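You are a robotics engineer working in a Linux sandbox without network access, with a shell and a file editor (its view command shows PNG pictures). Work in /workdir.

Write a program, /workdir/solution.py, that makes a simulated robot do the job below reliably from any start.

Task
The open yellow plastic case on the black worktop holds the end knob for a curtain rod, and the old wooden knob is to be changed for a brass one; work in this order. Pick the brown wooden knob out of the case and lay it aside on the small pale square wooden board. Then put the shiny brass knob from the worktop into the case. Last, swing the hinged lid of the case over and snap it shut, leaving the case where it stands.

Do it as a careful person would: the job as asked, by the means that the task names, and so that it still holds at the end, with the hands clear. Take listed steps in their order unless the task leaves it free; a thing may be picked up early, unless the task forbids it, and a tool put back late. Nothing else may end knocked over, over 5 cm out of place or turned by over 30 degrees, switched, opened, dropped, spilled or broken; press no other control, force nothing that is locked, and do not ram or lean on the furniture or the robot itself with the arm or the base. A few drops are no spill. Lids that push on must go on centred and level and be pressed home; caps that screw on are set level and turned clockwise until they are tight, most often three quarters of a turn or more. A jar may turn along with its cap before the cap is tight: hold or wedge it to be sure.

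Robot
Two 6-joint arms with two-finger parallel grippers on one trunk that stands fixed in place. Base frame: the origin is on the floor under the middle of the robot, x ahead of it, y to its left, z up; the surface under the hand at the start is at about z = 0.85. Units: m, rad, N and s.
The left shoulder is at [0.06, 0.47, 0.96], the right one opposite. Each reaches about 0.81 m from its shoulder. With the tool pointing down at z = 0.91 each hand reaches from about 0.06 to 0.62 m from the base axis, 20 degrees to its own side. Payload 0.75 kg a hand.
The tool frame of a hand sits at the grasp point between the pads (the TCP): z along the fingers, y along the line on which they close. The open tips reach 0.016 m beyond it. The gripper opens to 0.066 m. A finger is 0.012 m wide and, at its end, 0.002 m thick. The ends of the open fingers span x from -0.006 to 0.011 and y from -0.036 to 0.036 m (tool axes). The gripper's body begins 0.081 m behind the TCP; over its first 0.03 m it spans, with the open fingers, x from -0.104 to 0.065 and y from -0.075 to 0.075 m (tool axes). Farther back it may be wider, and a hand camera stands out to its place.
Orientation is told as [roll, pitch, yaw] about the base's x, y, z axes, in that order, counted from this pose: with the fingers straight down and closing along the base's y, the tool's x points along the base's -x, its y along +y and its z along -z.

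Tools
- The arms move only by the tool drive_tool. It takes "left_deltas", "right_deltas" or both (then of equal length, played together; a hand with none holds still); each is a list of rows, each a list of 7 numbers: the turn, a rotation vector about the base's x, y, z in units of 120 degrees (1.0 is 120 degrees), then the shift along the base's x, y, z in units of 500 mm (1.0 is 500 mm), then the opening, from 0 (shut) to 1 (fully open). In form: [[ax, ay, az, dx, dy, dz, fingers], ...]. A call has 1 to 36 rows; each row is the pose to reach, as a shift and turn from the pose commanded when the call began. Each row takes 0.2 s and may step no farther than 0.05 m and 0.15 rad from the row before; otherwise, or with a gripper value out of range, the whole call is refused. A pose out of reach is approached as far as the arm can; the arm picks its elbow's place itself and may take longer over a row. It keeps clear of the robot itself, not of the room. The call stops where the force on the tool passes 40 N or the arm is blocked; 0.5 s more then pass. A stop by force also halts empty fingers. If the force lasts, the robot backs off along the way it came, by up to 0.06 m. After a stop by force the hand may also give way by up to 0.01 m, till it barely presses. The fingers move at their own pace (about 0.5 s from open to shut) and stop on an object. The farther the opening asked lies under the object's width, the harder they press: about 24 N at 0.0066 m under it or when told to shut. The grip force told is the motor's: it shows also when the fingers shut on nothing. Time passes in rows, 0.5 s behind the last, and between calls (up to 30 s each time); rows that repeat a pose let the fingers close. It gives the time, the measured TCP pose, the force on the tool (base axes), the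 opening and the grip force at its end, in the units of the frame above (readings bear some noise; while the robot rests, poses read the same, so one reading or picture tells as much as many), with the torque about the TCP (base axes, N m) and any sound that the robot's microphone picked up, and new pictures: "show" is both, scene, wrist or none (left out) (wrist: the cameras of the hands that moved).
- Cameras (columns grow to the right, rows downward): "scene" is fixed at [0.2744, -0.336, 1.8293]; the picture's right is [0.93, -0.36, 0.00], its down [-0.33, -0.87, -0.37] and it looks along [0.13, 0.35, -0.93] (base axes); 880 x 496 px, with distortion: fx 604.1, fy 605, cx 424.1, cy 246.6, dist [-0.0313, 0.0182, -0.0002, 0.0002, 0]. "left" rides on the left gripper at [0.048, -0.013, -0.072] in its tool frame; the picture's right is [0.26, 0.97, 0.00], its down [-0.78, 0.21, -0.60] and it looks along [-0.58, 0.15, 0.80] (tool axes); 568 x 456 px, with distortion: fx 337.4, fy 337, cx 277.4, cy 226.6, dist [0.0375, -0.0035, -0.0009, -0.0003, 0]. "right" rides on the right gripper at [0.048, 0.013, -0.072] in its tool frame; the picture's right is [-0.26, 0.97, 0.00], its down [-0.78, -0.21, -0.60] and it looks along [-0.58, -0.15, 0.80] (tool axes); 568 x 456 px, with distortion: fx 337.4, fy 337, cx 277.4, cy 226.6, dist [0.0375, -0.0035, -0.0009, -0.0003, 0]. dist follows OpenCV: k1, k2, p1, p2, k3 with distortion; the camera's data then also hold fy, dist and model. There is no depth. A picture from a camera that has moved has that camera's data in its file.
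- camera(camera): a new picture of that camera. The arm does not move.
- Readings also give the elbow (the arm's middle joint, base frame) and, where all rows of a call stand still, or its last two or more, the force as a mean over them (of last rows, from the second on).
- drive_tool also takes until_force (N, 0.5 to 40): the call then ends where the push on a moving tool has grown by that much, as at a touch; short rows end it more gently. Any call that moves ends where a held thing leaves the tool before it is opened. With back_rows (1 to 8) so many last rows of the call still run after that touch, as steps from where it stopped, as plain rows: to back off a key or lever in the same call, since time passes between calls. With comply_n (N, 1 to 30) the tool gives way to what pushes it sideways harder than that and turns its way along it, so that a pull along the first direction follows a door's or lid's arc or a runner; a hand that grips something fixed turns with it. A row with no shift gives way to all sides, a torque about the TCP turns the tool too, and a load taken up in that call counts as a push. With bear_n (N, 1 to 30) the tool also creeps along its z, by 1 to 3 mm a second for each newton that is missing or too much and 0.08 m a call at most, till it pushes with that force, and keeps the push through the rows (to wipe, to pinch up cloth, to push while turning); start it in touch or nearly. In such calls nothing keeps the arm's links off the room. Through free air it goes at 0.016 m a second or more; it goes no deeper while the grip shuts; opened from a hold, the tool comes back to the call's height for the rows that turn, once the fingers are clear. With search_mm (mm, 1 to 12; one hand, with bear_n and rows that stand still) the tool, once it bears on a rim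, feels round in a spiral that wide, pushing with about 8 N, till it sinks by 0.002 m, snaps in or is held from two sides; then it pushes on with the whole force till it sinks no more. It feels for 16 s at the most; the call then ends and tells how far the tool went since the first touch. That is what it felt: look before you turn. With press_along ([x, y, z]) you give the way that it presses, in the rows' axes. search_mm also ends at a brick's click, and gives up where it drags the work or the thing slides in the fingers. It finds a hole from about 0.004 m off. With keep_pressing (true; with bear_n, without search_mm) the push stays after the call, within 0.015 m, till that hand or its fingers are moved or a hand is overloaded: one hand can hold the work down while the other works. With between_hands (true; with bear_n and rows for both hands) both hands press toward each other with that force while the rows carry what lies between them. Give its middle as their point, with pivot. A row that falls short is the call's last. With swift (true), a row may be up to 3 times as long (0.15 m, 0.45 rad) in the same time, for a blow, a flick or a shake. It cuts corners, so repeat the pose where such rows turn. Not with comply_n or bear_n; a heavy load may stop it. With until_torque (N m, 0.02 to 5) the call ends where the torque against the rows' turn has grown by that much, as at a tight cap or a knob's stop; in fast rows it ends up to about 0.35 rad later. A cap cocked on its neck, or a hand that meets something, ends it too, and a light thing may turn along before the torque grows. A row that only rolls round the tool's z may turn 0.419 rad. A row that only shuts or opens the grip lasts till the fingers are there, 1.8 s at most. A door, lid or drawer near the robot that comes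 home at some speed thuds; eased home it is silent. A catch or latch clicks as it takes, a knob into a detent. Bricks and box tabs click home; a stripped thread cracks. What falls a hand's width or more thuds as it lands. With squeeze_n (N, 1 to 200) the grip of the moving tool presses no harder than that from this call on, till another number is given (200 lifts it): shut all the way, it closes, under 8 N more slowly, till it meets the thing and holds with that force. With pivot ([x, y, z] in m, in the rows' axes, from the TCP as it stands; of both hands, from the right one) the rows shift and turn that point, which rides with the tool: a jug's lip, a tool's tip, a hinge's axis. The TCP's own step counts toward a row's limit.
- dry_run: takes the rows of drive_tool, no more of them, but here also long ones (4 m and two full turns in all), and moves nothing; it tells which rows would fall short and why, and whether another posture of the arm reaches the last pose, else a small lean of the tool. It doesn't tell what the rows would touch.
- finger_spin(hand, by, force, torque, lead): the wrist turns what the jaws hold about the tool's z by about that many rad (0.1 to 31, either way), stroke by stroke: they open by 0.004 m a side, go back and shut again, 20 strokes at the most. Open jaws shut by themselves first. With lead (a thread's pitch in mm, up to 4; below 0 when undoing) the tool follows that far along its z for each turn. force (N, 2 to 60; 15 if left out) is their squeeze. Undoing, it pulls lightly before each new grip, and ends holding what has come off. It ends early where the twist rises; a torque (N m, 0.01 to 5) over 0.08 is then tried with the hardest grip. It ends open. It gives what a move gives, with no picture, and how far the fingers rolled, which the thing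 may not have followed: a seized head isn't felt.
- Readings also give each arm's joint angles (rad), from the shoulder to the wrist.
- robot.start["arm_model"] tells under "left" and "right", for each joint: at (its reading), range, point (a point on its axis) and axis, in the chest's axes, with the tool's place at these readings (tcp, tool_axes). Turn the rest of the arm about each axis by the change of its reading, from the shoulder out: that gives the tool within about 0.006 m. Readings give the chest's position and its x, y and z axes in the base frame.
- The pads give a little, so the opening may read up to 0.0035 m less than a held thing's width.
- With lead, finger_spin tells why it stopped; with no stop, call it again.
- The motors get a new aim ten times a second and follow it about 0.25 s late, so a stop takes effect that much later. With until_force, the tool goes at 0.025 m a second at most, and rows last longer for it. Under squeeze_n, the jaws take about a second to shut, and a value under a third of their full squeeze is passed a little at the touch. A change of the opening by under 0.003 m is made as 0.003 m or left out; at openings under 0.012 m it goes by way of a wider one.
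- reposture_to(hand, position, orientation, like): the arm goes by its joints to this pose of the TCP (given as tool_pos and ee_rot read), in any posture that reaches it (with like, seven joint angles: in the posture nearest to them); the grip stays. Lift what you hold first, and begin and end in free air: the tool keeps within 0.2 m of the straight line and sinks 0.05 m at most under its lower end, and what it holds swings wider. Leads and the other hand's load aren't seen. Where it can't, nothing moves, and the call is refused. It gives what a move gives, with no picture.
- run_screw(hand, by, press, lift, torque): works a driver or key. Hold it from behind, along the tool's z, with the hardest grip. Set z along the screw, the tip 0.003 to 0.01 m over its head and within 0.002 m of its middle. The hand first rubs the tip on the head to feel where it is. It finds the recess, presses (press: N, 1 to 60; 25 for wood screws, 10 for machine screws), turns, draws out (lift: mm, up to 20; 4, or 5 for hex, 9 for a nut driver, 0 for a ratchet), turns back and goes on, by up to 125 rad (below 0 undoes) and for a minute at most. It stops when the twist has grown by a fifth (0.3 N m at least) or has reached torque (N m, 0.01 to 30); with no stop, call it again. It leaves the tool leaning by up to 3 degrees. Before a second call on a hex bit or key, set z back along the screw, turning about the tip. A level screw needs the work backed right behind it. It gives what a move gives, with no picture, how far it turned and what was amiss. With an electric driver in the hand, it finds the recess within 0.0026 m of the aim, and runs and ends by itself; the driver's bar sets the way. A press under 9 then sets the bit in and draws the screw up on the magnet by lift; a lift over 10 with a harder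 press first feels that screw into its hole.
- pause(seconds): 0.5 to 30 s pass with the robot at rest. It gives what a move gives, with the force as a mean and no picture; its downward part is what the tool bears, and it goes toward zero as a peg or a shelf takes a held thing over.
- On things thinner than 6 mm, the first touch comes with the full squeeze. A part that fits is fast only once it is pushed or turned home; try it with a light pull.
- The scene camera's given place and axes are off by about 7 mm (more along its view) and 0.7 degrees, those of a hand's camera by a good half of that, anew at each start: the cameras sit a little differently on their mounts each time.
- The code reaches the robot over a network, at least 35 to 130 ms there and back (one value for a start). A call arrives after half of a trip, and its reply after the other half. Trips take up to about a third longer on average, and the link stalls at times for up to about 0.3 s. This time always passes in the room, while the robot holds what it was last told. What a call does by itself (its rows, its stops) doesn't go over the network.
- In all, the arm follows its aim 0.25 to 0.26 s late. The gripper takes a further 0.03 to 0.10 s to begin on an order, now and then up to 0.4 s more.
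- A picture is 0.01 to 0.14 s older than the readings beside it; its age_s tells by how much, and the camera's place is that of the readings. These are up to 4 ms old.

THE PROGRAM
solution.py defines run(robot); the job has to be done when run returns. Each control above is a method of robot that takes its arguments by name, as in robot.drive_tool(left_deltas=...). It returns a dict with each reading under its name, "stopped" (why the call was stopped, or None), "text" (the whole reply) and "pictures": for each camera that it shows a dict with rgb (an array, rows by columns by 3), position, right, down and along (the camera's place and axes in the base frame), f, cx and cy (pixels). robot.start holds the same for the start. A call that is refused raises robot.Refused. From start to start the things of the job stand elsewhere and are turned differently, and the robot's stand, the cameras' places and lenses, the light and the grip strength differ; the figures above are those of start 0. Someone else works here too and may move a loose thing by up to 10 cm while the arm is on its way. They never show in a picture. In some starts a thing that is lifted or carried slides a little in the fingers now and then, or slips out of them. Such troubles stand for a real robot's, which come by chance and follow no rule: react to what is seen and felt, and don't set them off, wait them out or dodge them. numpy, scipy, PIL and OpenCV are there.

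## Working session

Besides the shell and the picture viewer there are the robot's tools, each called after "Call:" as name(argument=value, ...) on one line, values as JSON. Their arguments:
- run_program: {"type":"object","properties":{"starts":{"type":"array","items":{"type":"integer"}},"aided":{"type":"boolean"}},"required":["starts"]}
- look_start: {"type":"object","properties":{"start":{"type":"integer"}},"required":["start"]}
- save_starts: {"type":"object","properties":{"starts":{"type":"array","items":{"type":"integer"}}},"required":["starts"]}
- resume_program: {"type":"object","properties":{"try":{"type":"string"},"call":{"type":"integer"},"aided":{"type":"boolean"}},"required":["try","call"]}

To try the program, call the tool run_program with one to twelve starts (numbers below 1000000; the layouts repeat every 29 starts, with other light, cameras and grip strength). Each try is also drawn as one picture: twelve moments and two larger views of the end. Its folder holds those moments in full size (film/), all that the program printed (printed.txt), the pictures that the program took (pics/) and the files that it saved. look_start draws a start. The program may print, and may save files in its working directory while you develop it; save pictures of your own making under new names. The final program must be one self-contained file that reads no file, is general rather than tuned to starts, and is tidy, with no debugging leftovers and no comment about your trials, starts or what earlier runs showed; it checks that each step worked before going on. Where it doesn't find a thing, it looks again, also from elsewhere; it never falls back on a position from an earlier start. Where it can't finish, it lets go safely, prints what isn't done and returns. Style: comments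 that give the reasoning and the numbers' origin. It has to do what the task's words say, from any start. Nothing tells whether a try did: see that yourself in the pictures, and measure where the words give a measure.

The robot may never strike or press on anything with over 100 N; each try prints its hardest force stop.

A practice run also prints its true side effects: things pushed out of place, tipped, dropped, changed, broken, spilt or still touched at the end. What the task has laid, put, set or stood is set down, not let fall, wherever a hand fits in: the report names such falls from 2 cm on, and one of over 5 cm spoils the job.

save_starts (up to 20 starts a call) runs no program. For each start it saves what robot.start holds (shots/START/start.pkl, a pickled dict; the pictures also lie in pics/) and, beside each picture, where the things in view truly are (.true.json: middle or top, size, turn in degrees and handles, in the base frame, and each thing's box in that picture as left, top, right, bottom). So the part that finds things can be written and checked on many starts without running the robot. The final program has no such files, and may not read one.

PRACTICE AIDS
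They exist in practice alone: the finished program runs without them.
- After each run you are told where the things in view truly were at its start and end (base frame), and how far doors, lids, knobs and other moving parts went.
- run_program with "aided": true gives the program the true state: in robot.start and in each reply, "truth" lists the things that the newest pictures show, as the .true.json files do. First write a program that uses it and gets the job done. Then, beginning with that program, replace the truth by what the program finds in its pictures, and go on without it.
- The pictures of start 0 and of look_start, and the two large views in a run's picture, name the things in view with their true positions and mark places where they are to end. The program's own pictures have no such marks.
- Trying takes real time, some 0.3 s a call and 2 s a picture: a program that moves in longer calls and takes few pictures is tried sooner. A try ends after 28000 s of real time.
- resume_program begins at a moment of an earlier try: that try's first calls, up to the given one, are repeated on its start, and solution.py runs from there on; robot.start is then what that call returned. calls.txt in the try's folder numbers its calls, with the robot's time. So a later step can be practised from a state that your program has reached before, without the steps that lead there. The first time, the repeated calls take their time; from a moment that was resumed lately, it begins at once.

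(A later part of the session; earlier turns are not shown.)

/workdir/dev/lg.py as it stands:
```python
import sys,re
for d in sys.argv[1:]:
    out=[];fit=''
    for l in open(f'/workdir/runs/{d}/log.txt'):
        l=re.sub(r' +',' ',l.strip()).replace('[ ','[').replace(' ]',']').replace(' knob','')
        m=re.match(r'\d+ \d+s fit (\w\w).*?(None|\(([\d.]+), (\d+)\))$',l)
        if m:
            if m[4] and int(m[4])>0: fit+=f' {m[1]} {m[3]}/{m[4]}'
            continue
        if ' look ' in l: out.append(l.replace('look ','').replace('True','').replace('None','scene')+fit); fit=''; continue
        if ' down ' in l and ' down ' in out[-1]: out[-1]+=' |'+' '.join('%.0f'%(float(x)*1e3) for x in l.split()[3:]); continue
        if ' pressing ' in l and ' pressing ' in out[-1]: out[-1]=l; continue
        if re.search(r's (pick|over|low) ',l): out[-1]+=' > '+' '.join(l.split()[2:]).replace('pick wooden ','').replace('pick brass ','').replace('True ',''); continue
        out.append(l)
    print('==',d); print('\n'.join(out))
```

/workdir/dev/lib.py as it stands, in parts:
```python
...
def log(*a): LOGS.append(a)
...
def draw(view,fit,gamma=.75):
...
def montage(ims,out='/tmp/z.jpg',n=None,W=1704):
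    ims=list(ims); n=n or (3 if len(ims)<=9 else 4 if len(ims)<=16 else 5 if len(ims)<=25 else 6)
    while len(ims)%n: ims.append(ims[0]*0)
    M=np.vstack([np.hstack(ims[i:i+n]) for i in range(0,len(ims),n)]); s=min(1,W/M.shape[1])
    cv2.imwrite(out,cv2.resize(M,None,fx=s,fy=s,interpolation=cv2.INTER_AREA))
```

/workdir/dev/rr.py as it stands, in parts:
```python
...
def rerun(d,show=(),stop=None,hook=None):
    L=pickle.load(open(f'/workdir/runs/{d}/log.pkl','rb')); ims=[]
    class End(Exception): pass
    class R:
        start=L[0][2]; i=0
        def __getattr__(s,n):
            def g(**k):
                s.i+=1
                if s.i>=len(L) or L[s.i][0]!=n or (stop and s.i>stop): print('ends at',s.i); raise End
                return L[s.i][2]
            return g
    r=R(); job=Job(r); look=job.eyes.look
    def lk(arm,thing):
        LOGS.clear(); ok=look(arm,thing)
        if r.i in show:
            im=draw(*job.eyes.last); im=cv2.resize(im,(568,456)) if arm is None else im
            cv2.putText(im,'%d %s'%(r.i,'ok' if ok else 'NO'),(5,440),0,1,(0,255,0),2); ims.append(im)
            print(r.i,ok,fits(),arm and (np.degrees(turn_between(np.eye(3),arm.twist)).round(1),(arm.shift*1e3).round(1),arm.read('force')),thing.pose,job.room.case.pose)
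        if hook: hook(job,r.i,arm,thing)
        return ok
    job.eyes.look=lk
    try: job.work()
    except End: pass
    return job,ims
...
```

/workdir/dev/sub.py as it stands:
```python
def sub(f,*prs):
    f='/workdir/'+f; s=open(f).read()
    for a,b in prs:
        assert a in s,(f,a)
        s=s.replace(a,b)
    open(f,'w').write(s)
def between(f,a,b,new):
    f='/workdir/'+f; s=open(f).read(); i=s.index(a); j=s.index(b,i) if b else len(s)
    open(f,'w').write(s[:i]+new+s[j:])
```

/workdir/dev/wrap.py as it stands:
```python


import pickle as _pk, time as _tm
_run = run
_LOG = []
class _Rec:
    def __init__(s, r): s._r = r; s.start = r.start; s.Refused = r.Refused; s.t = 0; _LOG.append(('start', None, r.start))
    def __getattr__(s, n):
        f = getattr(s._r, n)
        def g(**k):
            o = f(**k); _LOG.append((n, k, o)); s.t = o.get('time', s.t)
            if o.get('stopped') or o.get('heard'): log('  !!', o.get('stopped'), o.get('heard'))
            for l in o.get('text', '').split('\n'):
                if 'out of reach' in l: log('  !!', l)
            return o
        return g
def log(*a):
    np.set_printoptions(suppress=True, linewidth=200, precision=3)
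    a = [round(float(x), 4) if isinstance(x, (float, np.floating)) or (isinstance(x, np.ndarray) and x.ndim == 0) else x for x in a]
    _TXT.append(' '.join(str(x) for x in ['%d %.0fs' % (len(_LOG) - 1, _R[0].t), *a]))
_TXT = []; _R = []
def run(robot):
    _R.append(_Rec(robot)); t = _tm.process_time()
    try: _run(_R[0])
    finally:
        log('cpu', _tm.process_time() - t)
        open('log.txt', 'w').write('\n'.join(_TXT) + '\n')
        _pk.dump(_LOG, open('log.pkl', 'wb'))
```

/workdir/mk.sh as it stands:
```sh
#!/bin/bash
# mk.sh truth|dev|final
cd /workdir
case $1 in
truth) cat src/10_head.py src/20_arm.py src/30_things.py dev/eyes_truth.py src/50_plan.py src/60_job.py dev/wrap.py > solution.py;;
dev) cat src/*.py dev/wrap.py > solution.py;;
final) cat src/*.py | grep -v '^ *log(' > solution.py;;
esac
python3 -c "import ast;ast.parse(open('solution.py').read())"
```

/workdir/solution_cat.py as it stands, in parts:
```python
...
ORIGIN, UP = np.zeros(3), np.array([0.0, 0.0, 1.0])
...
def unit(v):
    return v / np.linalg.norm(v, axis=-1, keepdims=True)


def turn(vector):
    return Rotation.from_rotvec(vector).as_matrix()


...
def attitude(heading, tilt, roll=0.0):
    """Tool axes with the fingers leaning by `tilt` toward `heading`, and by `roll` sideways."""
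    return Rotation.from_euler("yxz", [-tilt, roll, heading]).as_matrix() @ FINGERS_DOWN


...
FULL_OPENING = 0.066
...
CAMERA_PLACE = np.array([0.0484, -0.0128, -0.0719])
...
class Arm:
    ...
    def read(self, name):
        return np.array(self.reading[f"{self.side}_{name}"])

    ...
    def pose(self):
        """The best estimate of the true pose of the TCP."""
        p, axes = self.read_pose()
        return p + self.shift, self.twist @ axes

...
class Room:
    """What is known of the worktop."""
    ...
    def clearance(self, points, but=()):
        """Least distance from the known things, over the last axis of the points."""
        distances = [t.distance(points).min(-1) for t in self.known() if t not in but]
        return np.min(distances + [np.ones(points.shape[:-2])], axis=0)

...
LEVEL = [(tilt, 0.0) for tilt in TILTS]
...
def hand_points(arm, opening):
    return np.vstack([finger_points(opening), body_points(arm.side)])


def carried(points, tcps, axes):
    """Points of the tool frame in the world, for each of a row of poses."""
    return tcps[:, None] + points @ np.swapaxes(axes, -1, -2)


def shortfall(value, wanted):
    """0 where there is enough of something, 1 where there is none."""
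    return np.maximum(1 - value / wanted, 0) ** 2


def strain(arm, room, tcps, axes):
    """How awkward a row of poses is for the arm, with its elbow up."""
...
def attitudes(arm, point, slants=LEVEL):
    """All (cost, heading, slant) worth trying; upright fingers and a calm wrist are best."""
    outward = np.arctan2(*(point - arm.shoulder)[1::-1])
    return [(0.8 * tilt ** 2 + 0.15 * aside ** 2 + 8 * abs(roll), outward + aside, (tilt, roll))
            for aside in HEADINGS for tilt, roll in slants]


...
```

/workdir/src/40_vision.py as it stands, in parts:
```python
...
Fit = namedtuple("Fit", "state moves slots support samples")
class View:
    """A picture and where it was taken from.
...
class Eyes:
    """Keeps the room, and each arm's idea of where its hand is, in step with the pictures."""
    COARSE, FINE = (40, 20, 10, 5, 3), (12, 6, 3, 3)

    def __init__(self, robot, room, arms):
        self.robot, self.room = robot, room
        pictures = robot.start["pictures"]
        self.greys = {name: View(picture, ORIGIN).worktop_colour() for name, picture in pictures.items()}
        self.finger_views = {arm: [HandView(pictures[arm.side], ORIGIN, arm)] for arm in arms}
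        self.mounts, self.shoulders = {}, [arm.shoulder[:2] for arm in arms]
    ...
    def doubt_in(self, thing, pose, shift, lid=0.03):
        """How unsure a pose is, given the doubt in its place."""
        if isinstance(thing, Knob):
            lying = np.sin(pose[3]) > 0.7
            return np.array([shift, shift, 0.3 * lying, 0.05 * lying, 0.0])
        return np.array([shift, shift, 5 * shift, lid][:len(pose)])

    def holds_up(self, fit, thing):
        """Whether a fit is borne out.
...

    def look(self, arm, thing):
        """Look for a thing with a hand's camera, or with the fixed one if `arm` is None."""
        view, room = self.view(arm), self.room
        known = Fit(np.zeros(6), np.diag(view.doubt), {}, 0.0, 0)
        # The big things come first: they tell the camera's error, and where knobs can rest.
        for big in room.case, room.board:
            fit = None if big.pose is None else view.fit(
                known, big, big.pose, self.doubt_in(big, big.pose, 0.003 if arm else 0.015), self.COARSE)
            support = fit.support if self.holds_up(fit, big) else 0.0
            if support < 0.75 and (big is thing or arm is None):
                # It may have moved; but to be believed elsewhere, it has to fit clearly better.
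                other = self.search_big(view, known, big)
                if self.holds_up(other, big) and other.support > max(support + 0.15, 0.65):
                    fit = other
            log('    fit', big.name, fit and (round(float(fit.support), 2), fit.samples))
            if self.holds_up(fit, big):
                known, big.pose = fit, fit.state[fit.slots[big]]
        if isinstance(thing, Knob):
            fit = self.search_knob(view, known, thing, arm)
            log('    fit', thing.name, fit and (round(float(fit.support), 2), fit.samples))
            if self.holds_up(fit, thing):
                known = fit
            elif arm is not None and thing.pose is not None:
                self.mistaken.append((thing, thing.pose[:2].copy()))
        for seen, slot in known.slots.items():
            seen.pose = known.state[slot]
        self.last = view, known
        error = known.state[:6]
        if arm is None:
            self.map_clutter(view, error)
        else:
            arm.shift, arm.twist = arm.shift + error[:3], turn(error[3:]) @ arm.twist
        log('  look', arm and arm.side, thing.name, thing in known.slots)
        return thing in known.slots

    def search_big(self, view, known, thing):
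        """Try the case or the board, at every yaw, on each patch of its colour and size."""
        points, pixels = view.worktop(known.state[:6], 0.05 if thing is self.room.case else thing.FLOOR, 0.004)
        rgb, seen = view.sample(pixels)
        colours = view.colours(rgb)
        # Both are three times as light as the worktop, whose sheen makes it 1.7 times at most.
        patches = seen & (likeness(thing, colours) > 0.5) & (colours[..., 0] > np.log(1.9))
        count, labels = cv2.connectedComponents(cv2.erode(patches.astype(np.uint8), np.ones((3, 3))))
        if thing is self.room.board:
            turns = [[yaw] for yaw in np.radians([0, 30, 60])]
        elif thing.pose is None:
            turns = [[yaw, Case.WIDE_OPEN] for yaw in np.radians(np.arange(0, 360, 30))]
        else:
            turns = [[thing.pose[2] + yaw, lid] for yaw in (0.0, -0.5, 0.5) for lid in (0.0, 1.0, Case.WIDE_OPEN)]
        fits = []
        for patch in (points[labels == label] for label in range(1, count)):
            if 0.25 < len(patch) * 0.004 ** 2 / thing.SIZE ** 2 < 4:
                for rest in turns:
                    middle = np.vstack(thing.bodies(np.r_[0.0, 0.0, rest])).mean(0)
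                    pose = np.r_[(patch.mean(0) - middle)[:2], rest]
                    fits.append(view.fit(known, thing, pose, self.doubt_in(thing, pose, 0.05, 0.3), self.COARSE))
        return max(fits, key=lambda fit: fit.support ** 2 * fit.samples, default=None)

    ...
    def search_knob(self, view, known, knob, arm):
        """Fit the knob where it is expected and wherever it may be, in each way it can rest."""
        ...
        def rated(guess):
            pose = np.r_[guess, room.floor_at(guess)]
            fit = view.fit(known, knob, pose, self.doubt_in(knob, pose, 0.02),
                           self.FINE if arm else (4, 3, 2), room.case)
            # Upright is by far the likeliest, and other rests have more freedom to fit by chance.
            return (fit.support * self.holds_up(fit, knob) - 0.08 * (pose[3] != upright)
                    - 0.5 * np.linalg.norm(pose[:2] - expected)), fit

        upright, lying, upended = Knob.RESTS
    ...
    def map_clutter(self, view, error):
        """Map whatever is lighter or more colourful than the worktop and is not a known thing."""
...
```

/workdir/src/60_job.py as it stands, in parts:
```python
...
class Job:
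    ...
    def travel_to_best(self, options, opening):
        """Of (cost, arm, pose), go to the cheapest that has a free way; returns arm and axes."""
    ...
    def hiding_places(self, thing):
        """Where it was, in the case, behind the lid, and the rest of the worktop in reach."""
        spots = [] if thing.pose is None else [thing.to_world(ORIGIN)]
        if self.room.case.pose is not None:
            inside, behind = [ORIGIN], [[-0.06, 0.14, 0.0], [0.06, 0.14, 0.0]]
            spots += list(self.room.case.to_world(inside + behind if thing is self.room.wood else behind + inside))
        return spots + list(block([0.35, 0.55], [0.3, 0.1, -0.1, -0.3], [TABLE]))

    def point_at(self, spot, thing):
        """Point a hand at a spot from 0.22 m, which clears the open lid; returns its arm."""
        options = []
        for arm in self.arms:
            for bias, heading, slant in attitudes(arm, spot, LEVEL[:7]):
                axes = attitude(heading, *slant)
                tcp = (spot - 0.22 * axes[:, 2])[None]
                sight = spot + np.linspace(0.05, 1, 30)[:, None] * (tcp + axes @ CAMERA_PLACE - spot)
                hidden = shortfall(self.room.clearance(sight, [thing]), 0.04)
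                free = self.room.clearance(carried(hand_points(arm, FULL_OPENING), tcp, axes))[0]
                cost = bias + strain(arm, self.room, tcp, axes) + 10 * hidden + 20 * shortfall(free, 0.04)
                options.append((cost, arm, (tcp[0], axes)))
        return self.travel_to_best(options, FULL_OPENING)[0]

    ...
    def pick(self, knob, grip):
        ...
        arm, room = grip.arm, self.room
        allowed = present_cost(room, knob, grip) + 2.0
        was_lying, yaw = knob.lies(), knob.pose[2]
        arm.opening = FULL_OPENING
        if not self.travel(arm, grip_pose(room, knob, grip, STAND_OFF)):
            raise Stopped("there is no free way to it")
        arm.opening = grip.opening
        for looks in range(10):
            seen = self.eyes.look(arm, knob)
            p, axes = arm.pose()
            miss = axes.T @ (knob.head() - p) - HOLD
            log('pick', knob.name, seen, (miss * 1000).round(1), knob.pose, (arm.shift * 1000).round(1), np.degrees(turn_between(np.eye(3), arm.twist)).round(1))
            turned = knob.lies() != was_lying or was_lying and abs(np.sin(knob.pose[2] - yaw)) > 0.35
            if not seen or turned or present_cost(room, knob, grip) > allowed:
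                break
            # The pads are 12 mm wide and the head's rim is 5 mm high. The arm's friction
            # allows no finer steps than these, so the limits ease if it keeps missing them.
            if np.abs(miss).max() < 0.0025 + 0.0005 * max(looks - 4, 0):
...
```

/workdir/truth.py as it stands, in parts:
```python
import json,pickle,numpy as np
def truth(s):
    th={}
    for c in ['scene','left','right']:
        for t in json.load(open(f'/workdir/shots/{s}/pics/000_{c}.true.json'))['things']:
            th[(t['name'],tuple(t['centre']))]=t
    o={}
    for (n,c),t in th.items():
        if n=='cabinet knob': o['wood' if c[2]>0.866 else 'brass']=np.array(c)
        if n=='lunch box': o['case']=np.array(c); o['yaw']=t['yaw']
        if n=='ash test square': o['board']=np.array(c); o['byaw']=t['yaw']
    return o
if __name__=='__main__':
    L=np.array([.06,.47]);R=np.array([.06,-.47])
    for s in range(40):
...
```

View /tmp/z.jpg

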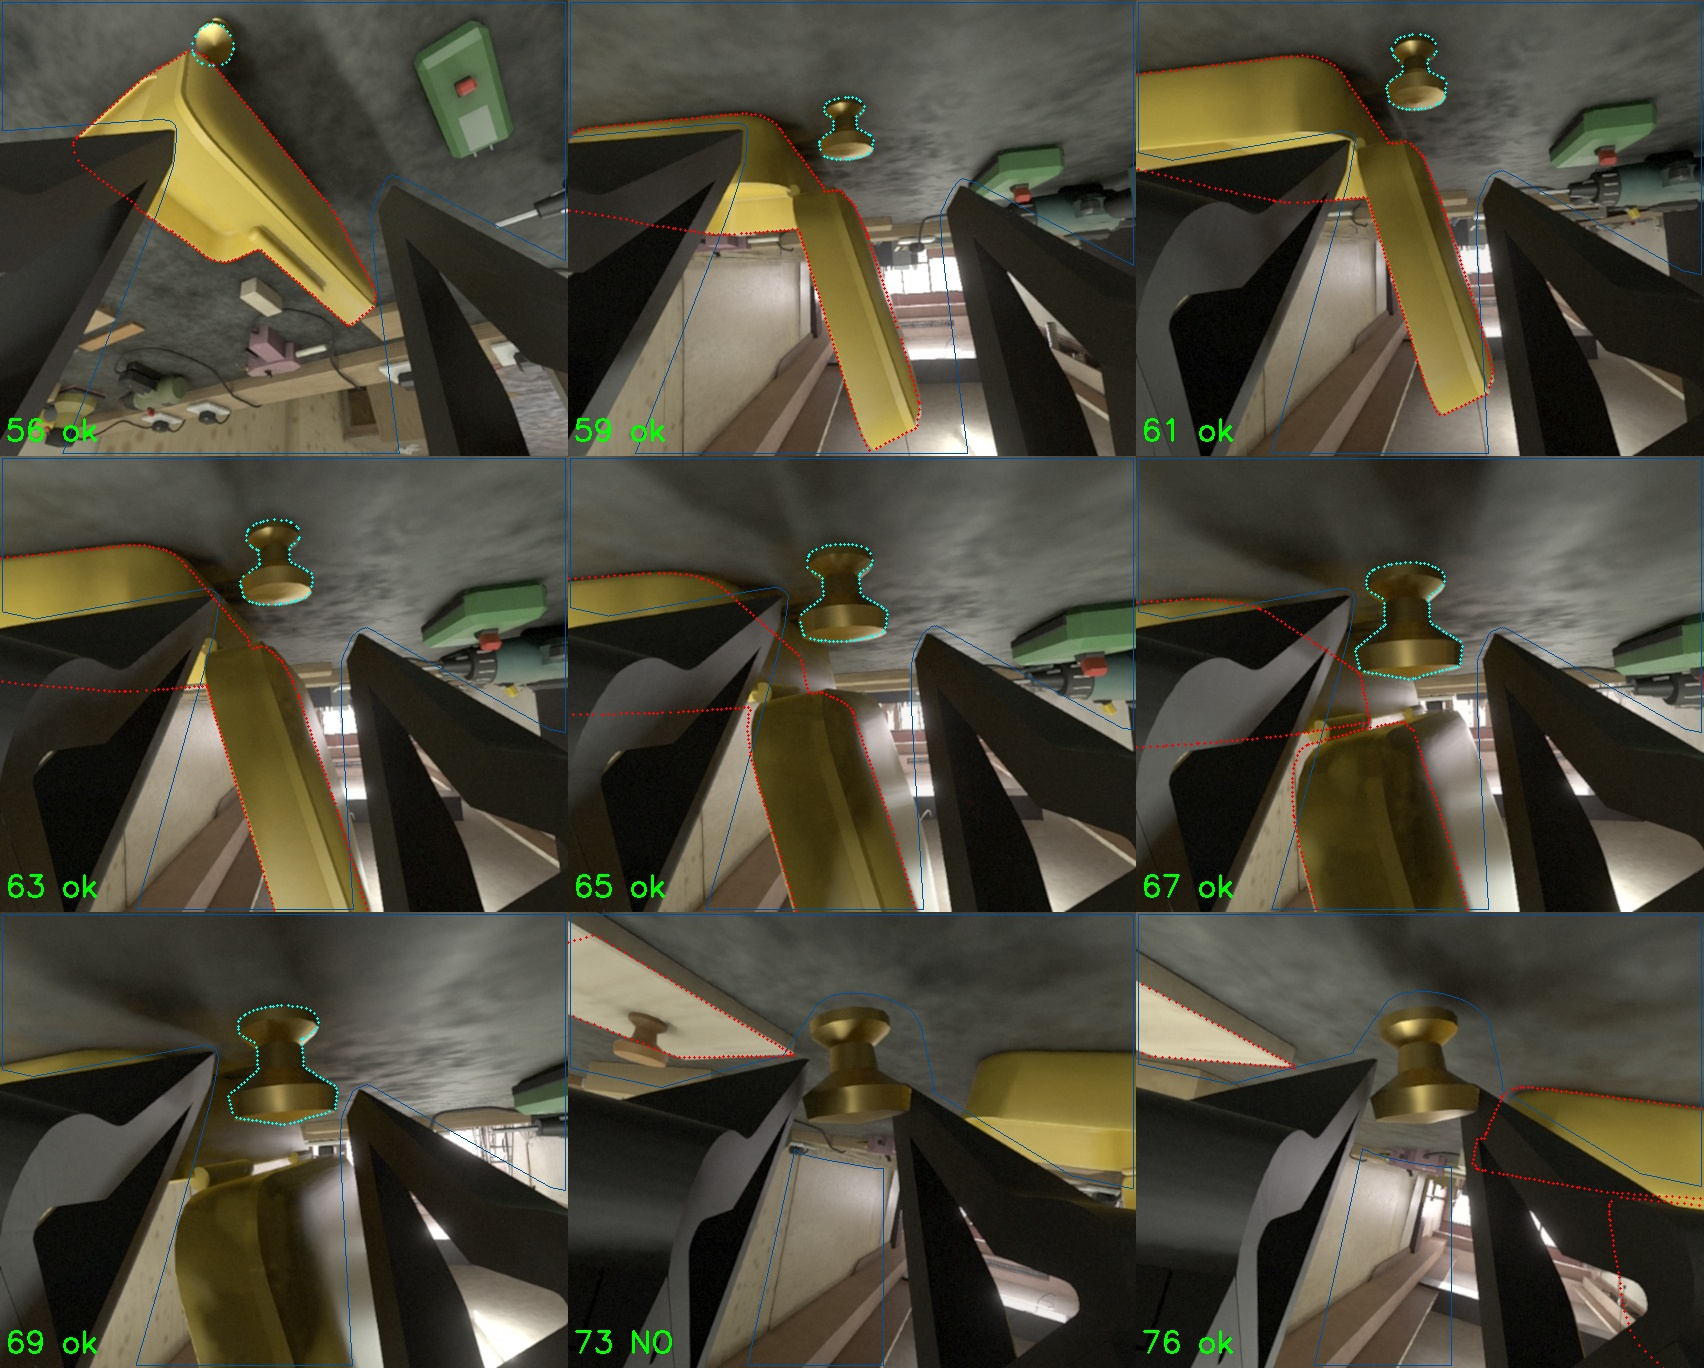

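```bash
cd /workdir/dev; python3 - <<'EOF'
from sub import *
f='src/40_vision.py'
between(f,"    def look(self","    def search_big(",'''    def look(self, arm, thing):
        """Look for a thing with a hand's camera, or with the fixed one if `arm` is None."""
        view, room = self.view(arm), self.room
        known = Fit(np.zeros(6), np.diag(view.doubt), {}, 0.0, 0)
        # The big things come first: they tell the camera's error, and where knobs can rest.
        for big in room.case, room.board:
            fit = None if big.pose is None else view.fit(
                known, big, big.pose, self.doubt_in(big, big.pose, 0.003 if arm else 0.015), self.COARSE)
            support = fit.support if self.holds_up(fit, big) else 0.0
            if support < 0.75 and (big is thing or arm is None):
                # It may have moved; but to be believed elsewhere, it has to fit clearly better.
                other = self.search_big(view, known, big)
                if self.holds_up(other, big) and other.support > max(support + 0.15, 0.65):
                    fit = other
            log('    fit', big.name, fit and (round(float(fit.support), 2), fit.samples))
            if self.holds_up(fit, big):
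                known, big.pose = fit, fit.state[fit.slots[big]]
        if isinstance(thing, Knob):
            fit = self.search_knob(view, known, thing, arm)
            log('    fit', thing.name, fit and (round(float(fit.support), 2), fit.samples))
            if self.holds_up(fit, thing):
                known = fit
            elif arm is not None and thing.pose is not None:
                self.mistaken.append((thing, thing.pose[:2].copy()))
        self.adopt(arm, view, known)
        log('  look', arm and arm.side, thing.name, thing in known.slots)
        return thing in known.slots

    def follow(self, arm, knob):
        """Look again at a knob that the hand is closing in on.

        From so near, the sheen on the lid passes for its edge, so the knob alone has to tell
        where the hand is; over a few centimetres the hand's twist changes by a degree or so.
        """
        view = self.view(arm)
        fit = view.fit(Fit(np.zeros(6), np.diag(np.repeat([0.006, 0.012], 3)), {}, 0.0, 0), knob, knob.pose,
                       self.doubt_in(knob, knob.pose, 0.001), self.COARSE[1:], self.room.case)
        log('    fit', knob.name, fit and (round(float(fit.support), 2), fit.samples))
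        if fit.support < 0.62 or not self.holds_up(fit, knob):
            return self.look(arm, knob)
        self.adopt(arm, view, fit)
        log('  look', arm.side, 'follow')
        return True

    def adopt(self, arm, view, fit):
        for thing, slot in fit.slots.items():
            thing.pose = fit.state[slot]
        error = fit.state[:6]
        if arm is None:
            self.map_clutter(view, error)
        else:
            arm.shift, arm.twist = arm.shift + error[:3], turn(error[3:]) @ arm.twist

''')
sub(f,('''            return (fit.support * self.holds_up(fit, knob) - 0.08 * (pose[3] != upright)
                    - 0.5 * np.linalg.norm(pose[:2] - expected)), fit
''','''            fit = fit._replace(support=fit.support - 0.08 * (pose[3] != upright))
            return fit.support * self.holds_up(fit, knob) - 0.5 * np.linalg.norm(pose[:2] - expected), fit
'''))
f='src/60_job.py'
sub(f,("            seen = self.eyes.look(arm, knob)\n","            seen = self.eyes.follow(arm, knob) if looks else self.eyes.look(arm, knob)\n"),
("[[-0.06, 0.14, 0.0], [0.06, 0.14, 0.0]]","[[-0.06, 0.125, 0.0], [0.06, 0.125, 0.0]]"))
between(f,'''        """Point a hand at a spot from''',"        return self.travel_to_best(options, FULL_OPENING)[0]",'''        """Bring a spot into a hand camera's clear view; returns that arm.

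        At 0.22 m the hand clears the open lid, and 45 mm off its axis the spot lies in the
        upper part of the picture, where the fingers hide nothing.
        """
        options, steps = [], np.linspace(0.03, 0.25, 23)
        for arm in self.arms:
            for bias, heading, slant in attitudes(arm, spot, LEVEL[:7]):
                axes = attitude(heading, *slant)
                tcp = (spot - axes @ [-0.045, 0.0, 0.22])[None]
                sight = spot + steps[:, None, None] * unit(tcp + axes @ CAMERA_PLACE - spot)
                cone = (self.room.clearance(sight, [thing]) / steps).min()      # rad free round it
                free = self.room.clearance(carried(hand_points(arm, FULL_OPENING), tcp, axes))[0]
                cost = (bias + strain(arm, self.room, tcp, axes)
                        + 10 * shortfall(cone, 0.5) + 20 * shortfall(free, 0.04))
                options.append((cost, arm, (tcp[0], axes)))
''')
s=open('/workdir/dev/wrap.py').read()
s=s.replace("_TXT = []; _R = []","""_TXT = []; _R = []; _V = {}
_adopt = Eyes.adopt
def _ad(self, arm, view, fit):
    _V[len(_LOG) - 1] = dict(cam=arm.side if arm else 'scene', eye=view.eye, axes=view.axes, pivot=view.pivot, clear=np.packbits(view.clear), state=fit.state.copy(), slots={t.name: s for t, s in fit.slots.items()})
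    _adopt(self, arm, view, fit)
Eyes.adopt = _ad""").replace("        _pk.dump(_LOG","        _pk.dump(_V, open('views.pkl', 'wb'))\n        _pk.dump(_LOG")
open('/workdir/dev/wrap.py','w').write(s)
s=open('/workdir/dev/lib.py').read()
s+='''
_adopt=Eyes.adopt
def _ad(self,arm,view,fit): self.last=view,fit; _adopt(self,arm,view,fit)
Eyes.adopt=_ad
'''
open('/workdir/dev/lib.py','w').write(s)
EOF
cat > ov.py <<'EOF'
# overlays of a run's fits: ov.py RUN ids...
from lib import *
d='/workdir/runs/'+sys.argv[1]; L=pickle.load(open(d+'/log.pkl','rb')); V=pickle.load(open(d+'/views.pkl','rb')); r=Room(); N={t.name:t for t in(r.case,r.board,r.wood,r.brass)}; ims=[]
for i in map(int,sys.argv[2:]):
    w=V[i]; v=View(L[i][2]['pictures'][w['cam']],ORIGIN)
    if w['cam']!='scene': v.__class__=HandView
    v.eye,v.axes,v.pivot=w['eye'],w['axes'],w['pivot']; v.clear=np.unpackbits(w['clear'])[:v.clear.size].reshape(v.clear.shape)
    im=draw(v,Fit(w['state'],0,{N[n]:s for n,s in w['slots'].items()},0,0))
    if w['cam']=='scene': im=np.ascontiguousarray(im[20:476,180:748])
    cv2.putText(im,str(i),(5,440),0,1,(0,255,0),2); ims.append(im)
montage(ims,W=1500)
EOF
cd ..; ./mk.sh dev; grep -n "self.last" src/*.py
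```

```text
(no output)
```

Call:
run_program(starts=[86,104])

```text
start 86: the program ran to its end; ended at 220 s after 134 calls; force stops 0; side effects: none; picture: runs/014_start86/film.png
truly, at the start (base frame, m): cabinet knob middle [0.55, 0.05, 0.868], turned -90.0 degrees; ash test square middle [0.391, -0.21, 0.856], turned -78.0 degrees; cabinet knob middle [0.462, 0.154, 0.864], turned 107.0 degrees; lunch box middle [0.55, 0.05, 0.871], turned 0.0 degrees; lunch box lid middle [0.55, 0.162, 0.96], turned to 105.0 degrees (shut 0.0, open 105.0); rail with started screws first screw middle [0.555, -0.33, 0.905], slid to 0.0 (shut 0.0, open 0.022)
truly, at the end (base frame, m): cabinet knob middle [0.387, -0.208, 0.876], turned -78.0 degrees; ash test square middle [0.392, -0.209, 0.856], turned -78.0 degrees; lunch box middle [0.554, 0.046, 0.872], turned 1.0 degrees; lunch box lid middle [0.554, 0.043, 0.917], turned to -0.0 degrees (shut 0.0, open 105.0); dusty laminate panel middle [0.4, -0.67, 0.859], turned -90.0 degrees; rail with started screws third screw middle [0.555, -0.45, 0.905], slid to 0.0 (shut 0.0, open 0.022); rail with started screws second screw middle [0.555, -0.39, 0.905], slid to 0.0 (shut 0.0, open 0.022); rail with started screws first screw middle [0.555, -0.33, 0.905], slid to 0.0 (shut 0.0, open 0.022); rail with started screws middle [0.555, -0.39, 0.87], turned -90.0 degrees; driver pack release button middle [0.579, 0.398, 0.887], slid to -0.0 (shut 0.0, open 0.004); cordless tool battery pack middle [0.589, 0.454, 0.887], turned -90.0 degrees
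truly, parts that move: lunch box lid turns from 0 (shut) to 105 (open) degrees: 105 at the start, -0 to 105 on the way, -0 at the end; rail with started screws first screw slides from 0 (shut) to 22 (open) mm: 0 at the start, 0 to 0 on the way, 0 at the end; driver pack release button slides from 0 (shut) to 4 (open) mm: -0 at the start, -0 to -0 on the way, -0 at the end; rail with started screws third screw slides from 0 (shut) to 22 (open) mm: 0 at the start, 0 to 0 on the way, 0 at the end; rail with started screws second screw slides from 0 (shut) to 22 (open) mm: 0 at the start, 0 to 0 on the way, 0 at the end; worktop second top drawer slides from 0 (shut) to 367 (open) mm: 0 at the start, 0 to 0 on the way, 0 at the end; timber moisture meter switch turns from 0 (shut) to 50 (open) degrees: -0 at the start, -0 to -0 on the way, -0 at the end; worktop second middle drawer slides from 0 (shut) to 367 (open) mm: 0 at the start, 0 to 0 on the way, 0 at the end
Done: wooden knob on the board, brass knob in the case, lid snapped shut.

start 104: the program ran to its end; ended at 194 s after 115 calls; force stops 0; side effects: none; picture: runs/014_start104/film.png
truly, at the start (base frame, m): cabinet knob middle [0.5, -0.05, 0.868], turned -90.0 degrees; ash test square middle [0.317, -0.33, 0.856], turned 122.0 degrees; cabinet knob middle [0.421, 0.068, 0.864], turned -29.0 degrees; lunch box middle [0.5, -0.05, 0.871], turned 0.0 degrees; lunch box lid middle [0.5, 0.062, 0.96], turned to 105.0 degrees (shut 0.0, open 105.0); laser distance meter measure button middle [0.555, 0.49, 0.881], slid to -0.0 (shut 0.0, open 0.005); cordless tool battery pack middle [0.539, 0.354, 0.887], turned -90.0 degrees; laser distance meter middle [0.57, 0.49, 0.863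], turned 0.0 degrees; rail with started screws first screw middle [0.505, -0.43, 0.905], slid to 0.0 (shut 0.0, open 0.022); rail with started screws second screw middle [0.505, -0.49, 0.905], slid to 0.0 (shut 0.0, open 0.022); worktop second top drawer middle [0.44, -0.207, 0.713], slid to 0.0 (shut 0.0, open 0.367)
truly, at the end (base frame, m): cabinet knob middle [0.307, -0.323, 0.876], turned -84.0 degrees; ash test square middle [0.303, -0.326, 0.856], turned 122.0 degrees; lunch box middle [0.502, -0.048, 0.872], turned 0.0 degrees; lunch box lid middle [0.502, -0.05, 0.917], turned to -0.0 degrees (shut 0.0, open 105.0); rail with started screws second screw middle [0.505, -0.49, 0.905], slid to 0.0 (shut 0.0, open 0.022); rail with started screws third screw middle [0.505, -0.55, 0.905], slid to 0.0 (shut 0.0, open 0.022); rail with started screws first screw middle [0.505, -0.43, 0.905], slid to 0.0 (shut 0.0, open 0.022); rail with started screws middle [0.505, -0.49, 0.87], turned -90.0 degrees; dusty laminate panel middle [0.35, -0.77, 0.859], turned -90.0 degrees
truly, parts that move: lunch box lid turns from 0 (shut) to 105 (open) degrees: 105 at the start, -0 to 105 on the way, -0 at the end; laser distance meter measure button slides from 0 (shut) to 5 (open) mm: -0 at the start, -0 to -0 on the way, -0 at the end; rail with started screws first screw slides from 0 (shut) to 22 (open) mm: 0 at the start, 0 to 0 on the way, 0 at the end; rail with started screws second screw slides from 0 (shut) to 22 (open) mm: 0 at the start, 0 to 0 on the way, 0 at the end; worktop second top drawer slides from 0 (shut) to 367 (open) mm: 0 at the start, 0 to 0 on the way, 0 at the end; rail with started screws third screw slides from 0 (shut) to 22 (open) mm: 0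 at the start, 0 to 0 on the way, 0 at the end; worktop first top drawer slides from 0 (shut) to 367 (open) mm: 0 at the start, 0 to 0 on the way, 0 at the end; cordless screwdriver trigger slides from 0 (shut) to 7 (open) mm: -0 at the start, -0 to -0 on the way, -0 at the end
Done: wooden knob on the board, brass knob in the case, lid snapped shut.
```

```bash
cd /workdir; python3 dev/lg.py 014_start104 | cut -c1-165; python3 dev/lg.py 014_start86 | grep -E 'plan|down|width|False|!!|pressing|lid|best|follow' | cut -c1-150
```

```text
== 014_start104
3 4s scene yellow case False pa 1.0/68
4 6s best left 0.0 [0.311 0.323 1.09] [0. 0. -1.]
5 6s left yellow case False
6 9s best left 0.0 [0.322 0.135 1.09] [0. 0. -1.]
7 9s left yellow case  ye 0.94/88
9 13s scene pale board  ye 0.54/109 pa 0.95/68
10 13s scene wooden False ye 0.56/108 pa 0.95/68 wo 0.69/31
11 17s best right 0.0975 [0.4 -0.13 1.061] [0.242 0.242 -0.94]
12 17s right wooden  ye 0.9/82 wo 0.91/59
12 17s plan wooden [0.486 -0.048 0. 0. 0.004] right 2.1318 [65. 20. 0. 71.] 0.066 0.066 pale board [-0. 0. 0.]
14 24s right wooden  ye 0.87/124 wo 0.93/72 > [-5.2 -5.3 104.9] [0.486 -0.048 0. 0. 0.004] [-14.5 6.2 -2.2] [-0.1 -2.4 1.8]
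16 26s right follow wo 0.95/73 > [0.2 -0.7 52.9] [0.486 -0.048 0. 0. 0.004] [-14.6 7.4 -3.2] [-0.1 -2.4 1.8]
18 28s right follow wo 0.94/75 > [1.3 -0.6 22.3] [0.486 -0.048 0. 0. 0.004] [-15. 7.7 -3.] [-0.1 -2.3 1.8]
20 30s right follow wo 0.94/76 > [-1.9 -1.4 -1.9] [0.486 -0.048 0. 0. 0.004] [-14.9 7.7 -3.1] [-0.2 -2.2 1.8]
21 31s width 0.0278
25 39s right pale board  ye 0.93/40 pa 1.0/31 > over pale board 0.0228 [0.304 -0.322 0.563] [-12.4 9. 0.1] [-1.5 -1.7 1.1]
27 41s right pale board  ye 0.94/20 pa 0.98/39 > low [-12.8 9.2 -0.3] [-1.4 -1.8 1.3]
29 44s down 0.0017 0.0 |-3 0 |-5 1 |-8 3 |-9 6
37 52s right wooden  ye 0.89/95 pa 0.98/51 wo 0.86/69
39 56s scene brass False ye 0.52/109 pa 0.97/68 br 0.74/14
41 61s best left 0.1158 [0.378 0.194 1.061] [0.136 -0.314 -0.94]
42 61s left brass  ye 0.9/80 br 0.82/56
42 61s plan brass [0.41 0.076 0. 0. 0.] left 11.2839 [-88. 60. 0. -90.] 0.066 0.066 yellow case [-0.18 0.08 0.]
45 81s left brass  ye 0.72/97 pa 0.76/53 br 0.75/79 > [-6. 10.8 114.8] [0.41 0.071 0. 0. 0.] [-19.3 4.4 -5.4] [1. -1. 0.1]
47 84s left follow br 0.66/78 > [-2.5 -2. 56.9] [0.41 0.071 0. 0. 0.] [-17.9 6.8 -4.4] [1. -0.9 0.1]
50 86s left brass  br 0.6/79 ye 0.55/111 pa 0.68/31 br 0.65/78 > [2. 1.2 12.9] [0.41 0.078 0. 0. 0.] [-17.3 6.1 -4.3] [1.1 -0.6 -0.9]
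52 88s left follow br 0.76/74 > [0.1 -0.2 -0.9] [0.41 0.078 0. 0. 0.] [-17. 4.1 -4.9] [1. -0.4 -0.9]
53 90s width 0.0284
58 97s left yellow case  ye 0.71/26 pa 0.48/6 > over yellow case 0.0026 [0.489 -0.038 -0.004 1.819] [-17.3 2.8 -3.9] [1.2 -0.6 -1.1]
60 98s left yellow case  ye 0.54/31 > low [-17.7 1.7 -4.] [1.8 -1.2 -1.]
62 102s down 0.0004 0.0 |0 4
67 108s left brass  ye 0.8/47 pa 0.84/55 br 0.75/77
67 108s plan brass [0.307 0.033 0. 0. 0.] right 1.7271 [64. 20. 0. 65.] 0.066 0.066 yellow case [-0. -0. 0.]
71 125s right brass  ye 0.92/42 br 0.88/71 > [-13. -8.7 105.6] [0.308 0.046 0. 0. 0.] [-9.3 13.8 2.7] [1.1 -0.7 2.4]
73 127s right follow br 0.86/72 > [0.1 -3.9 54.] [0.308 0.045 0. 0. 0.] [-11.4 15.7 1.2] [1. -0.7 2.4]
75 128s right follow br 0.84/76 > [-1.3 -1.5 17.7] [0.308 0.045 0. 0. 0.] [-12.5 16.2 0.1] [0.9 -0.7 2.4]
77 130s right follow br 0.79/75 > [-1.1 0.2 0.4] [0.308 0.045 0. 0. 0.] [-13.1 16.1 -0.] [0.8 -0.7 2.4]
78 131s width 0.0284
82 138s right yellow case  ye 0.88/61 > over yellow case 0.0023 [0.489 -0.04 0.004 1.816] [-10.8 14.8 -1.9] [0. -2.2 0.9]
84 139s right yellow case  ye 0.5/25 > low [-11. 14.9 -1.6] [0.1 -2.2 1.]
86 142s down 0.0036 0.0025 |0 0 |0 4
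92 150s right brass  ye 0.86/132 br 0.9/70
94 154s scene yellow case  ye 0.65/109 pa 0.98/68
94 154s lid [0.487 -0.036 0.007] 104.1611
95 159s best left 0.3973 [0.433 0.148 1.041] [0.202 -0.552 -0.809]
96 159s left yellow case  ye 0.92/57 pa 0.49/29
101 170s scene yellow case  ye 0.72/72 pa 0.99/68
101 170s lid [0.489 -0.033 0.053] 3.713
102 175s best right 0.195 [0.49 -0.077 0.997] [0.252 0.231 -0.94]
103 175s right yellow case  ye 0.91/36
106 179s pressing 0.015 [3.5 0.8 3.1] [8. 6.3 15.7] None
107 181s !! None click
107 181s pressing 0.025 [4.8 1.1 -0.2] [9. 5.5 21.7] click
110 187s scene yellow case  ye 0.67/74 pa 0.99/68
110 187s lid [0.489 -0.032 0.055] 3.1456
111 187s scene wooden  ye 0.67/74 pa 0.99/68 wo 0.93/37
115 194s cpu 42.0514
5 7s plan wooden [0.541 0.053 0. 0. 0.004] right 8.6464 [77. 40. -15. 89.] 0.066 0.066 pale board [-0. 0. 0.]
9 18s right follow wo 0.93/82 > [-4.1 0.7 53.] [0.542 0.055 0. 0. 0.004] [-3.9 3.2 1.1] [1.1 0.9 -0.3]
11 20s right follow wo 0.87/81 > [-0.3 -0.6 19.4] [0.542 0.055 0. 0. 0.004] [-4.1 3. 1.2] [0.9 1. -0.3]
13 22s right follow wo 0.85/43 > [-1.3 0.1 0.5] [0.542 0.055 0. 0. 0.004] [-4. 2.1 1.2] [0.7 1. -0.3]
14 24s width 0.0281
22 37s down 0.0034 0.0012 |3 5
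29 47s scene brass False ye 0.85/108 pa 0.99/79 br 0.53/12
31 52s best left 0.1386 [0.432 0.286 1.061] [0.147 -0.309 -0.94]
32 52s plan brass [0.457 0.158 0. 0. 0.] left 13.8629 [-58. 60. 0. -78.] 0.066 0.066 yellow case [-0.18 0.08 0.]
37 72s left follow br 0.73/79 > [3.7 0.2 124.6] [0.456 0.153 0. 0. 0.] [-1.1 19.2 3.3] [-2.8 1.3 6.7]
39 74s left follow br 0.65/77 > [-6.7 -1.2 54.6] [0.456 0.153 0. 0. 0.] [-0.7 21.7 0.9] [-2.9 1.4 6.8]
44 80s left follow br 0.66/76 > [-0.3 0.1 -0.2] [0.458 0.153 0. 0. 0.] [1.3 21.3 0.7] [-2.3 2.3 6.3]
45 82s width 0.026
54 93s down 0.0016 0.0 |-0 2 |-1 6
60 100s plan brass [0.368 0.145 0. 0. 0.] left 4.174 [3. 32. 0. -1.] 0.066 0.066 yellow case [-0. -0. 0.]
66 116s left follow br 0.83/73 > [-0.4 -0.3 113.7] [0.375 0.145 0. 0. 0.] [-12.9 5.3 -4.] [-3.9 3.3 3.2]
68 117s left follow br 0.8/76 > [1.4 -2.2 56.1] [0.375 0.145 0. 0. 0.] [-12.2 6.5 -3.7] [-3.9 3.4 3.3]
70 119s left follow br 0.67/79 > [-0.8 -0.7 19.2] [0.375 0.145 0. 0. 0.] [-11.9 7.3 -4.4] [-3.8 3.3 3.3]
79 126s left brass False br 0.53/83 ye 0.8/54 br 0.51/82 > False [0.1 -1.2 -0.] [0.376 0.145 0. 0. 0.] [-12. 7.9 -4.4] [-5.6 2.9 3.8]
81 129s plan brass [0.373 0.144 0. 0. 0.] left 4.7451 [4. 32. 0. 7.] 0.066 0.054 yellow case [-0.035 -0. 0.]
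85 139s left follow br 0.81/77 > [-1. -0.5 54.7] [0.373 0.144 0. 0. 0.] [-14.4 7.1 -4.7] [-4.9 3.3 3.]
87 141s left follow br 0.7/79 > [-1.7 -1.4 19.2] [0.373 0.144 0. 0. 0.] [-13.9 7.1 -5.2] [-4.8 3.3 3.]
91 145s width 0.0279
100 157s down 0.0017 0.0 |0 2 |0 6
109 170s lid [0.542 0.055 6.271] 104.5677
110 175s best left 0.4023 [0.498 0.241 1.041] [0.094 -0.58 -0.809]
116 186s lid [0.542 0.053 6.273] 1.7031
118 192s best left 1.3254 [0.538 0.017 0.991] [0.307 -0.623 -0.719]
125 204s pressing 0.045 [5.8 -3.8 2.] [-13.9 10.8 14.9] None
126 208s !! None click
126 208s pressing 0.055 [4.7 -4.4 -0.9] [-7.6 7.6 20.7] click
129 215s lid [0.545 0.049 6.282] 1.5527
```

```bash
cd /workdir/dev; python3 - <<'EOF'
from lib import *
d='/workdir/runs/014_start104'; V=pickle.load(open(d+'/views.pkl','rb')); L=pickle.load(open(d+'/log.pkl','rb'))
for i,w in V.items():
    if w['cam']=='scene' or i<40: print(i,w['cam'],{n[:4]:w['state'][s][:4].round(4) for n,s in w['slots'].items()},w['state'][2].round(4))
for i in range(26,37):
    o=L[i][2]; print(i,L[i][0],o.get('right_tool_pos'),o.get('right_ee_rot'),o.get('right_force'),o.get('right_width'))
EOF
python3 ov.py 014_start104 3 9 39 27 37 101
```

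```text
3 scene {'pale': array([ 0.307, -0.315,  0.56 ])} -0.0003
5 left {} 0.0
7 left {'yell': array([ 0.496, -0.048, -0.005,  1.829])} -0.0014
9 scene {'yell': array([ 0.483, -0.047,  0.02 ,  1.829]), 'pale': array([ 0.305, -0.321,  0.564])} -0.0065
10 scene {'yell': array([ 0.483, -0.047,  0.022,  1.827]), 'pale': array([ 0.305, -0.321,  0.565])} -0.0066
12 right {'yell': array([ 0.485, -0.048,  0.023,  1.822]), 'wood': array([ 0.486, -0.048,  0.   ,  0.   ])} 0.0005
14 right {'yell': array([ 0.486, -0.048,  0.024,  1.825]), 'wood': array([ 0.486, -0.048,  0.   ,  0.   ])} -0.0026
16 right {'wood': array([ 0.486, -0.048,  0.   ,  0.   ])} -0.001
18 right {'wood': array([ 0.486, -0.048,  0.   ,  0.   ])} 0.0002
20 right {'wood': array([ 0.486, -0.048,  0.   ,  0.   ])} -0.0001
25 right {'yell': array([ 0.486, -0.047,  0.026,  1.828]), 'pale': array([ 0.304, -0.322,  0.563])} 0.0032
27 right {'yell': array([ 0.486, -0.047,  0.024,  1.826]), 'pale': array([ 0.305, -0.322,  0.563])} -0.0004
37 right {'yell': array([ 0.489, -0.048,  0.034,  1.838]), 'pale': array([ 0.3  , -0.321,  0.572]), 'wood': array([ 0.304, -0.317,  0.   ,  0.   ])} 0.0011
39 scene {'yell': array([ 0.486, -0.038,  0.014,  1.834]), 'pale': array([ 0.292, -0.315,  0.559])} -0.0047
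94 scene {'yell': array([ 0.486, -0.036,  0.007,  1.818]), 'pale': array([ 0.292, -0.313,  0.56 ])} -0.0036
101 scene {'yell': array([ 0.489, -0.033,  0.053,  0.065]), 'pale': array([ 0.293, -0.31 ,  0.559])} -0.0004
110 scene {'yell': array([ 0.489, -0.032,  0.056,  0.055]), 'pale': array([ 0.293, -0.311,  0.559])} -0.0011
111 scene {'yell': array([ 0.489, -0.032,  0.058,  0.053]), 'pale': array([ 0.293, -0.311,  0.56 ]), 'wood': array([ 0.298, -0.308,  0.   ,  0.   ])} -0.0014
26 drive_tool [0.3109, -0.3397, 0.9149] [0.044, -0.361, 1.211] [2.3, -2.6, 8.9] 0.0278
27 camera None None None None
28 drive_tool [0.3172, -0.3295, 0.8948] [0.04, -0.359, 1.205] [2.6, -0.8, 8.5] 0.0278
29 drive_tool [0.3173, -0.329, 0.8918] [0.042, -0.359, 1.204] [2.2, -1.1, 8.8] 0.027
30 drive_tool [0.3172, -0.3289, 0.8873] [0.042, -0.359, 1.204] [3.7, -0.2, 7.6] 0.027
31 drive_tool [0.3195, -0.3284, 0.8847] [0.035, -0.364, 1.206] [2.5, -0.8, 10.6] 0.0264
32 drive_tool [0.3204, -0.3283, 0.8824] [0.029, -0.37, 1.208] [4.4, 0.7, 14.6] 0.0255
33 drive_tool [0.321, -0.328, 0.8812] [0.028, -0.375, 1.208] [0.0, -4.0, 26.2] 0.0252
34 drive_tool [0.3208, -0.3281, 0.8812] [0.031, -0.375, 1.199] [-0.6, -0.1, 5.1] 0.0252
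35 drive_tool [0.3203, -0.329, 0.8814] [0.035, -0.368, 1.194] [-2.0, -0.5, 5.0] 0.065
36 drive_tool [0.307, -0.3653, 0.9847] [0.035, -0.373, 1.192] [1.1, 1.8, -10.2] 0.0658
```

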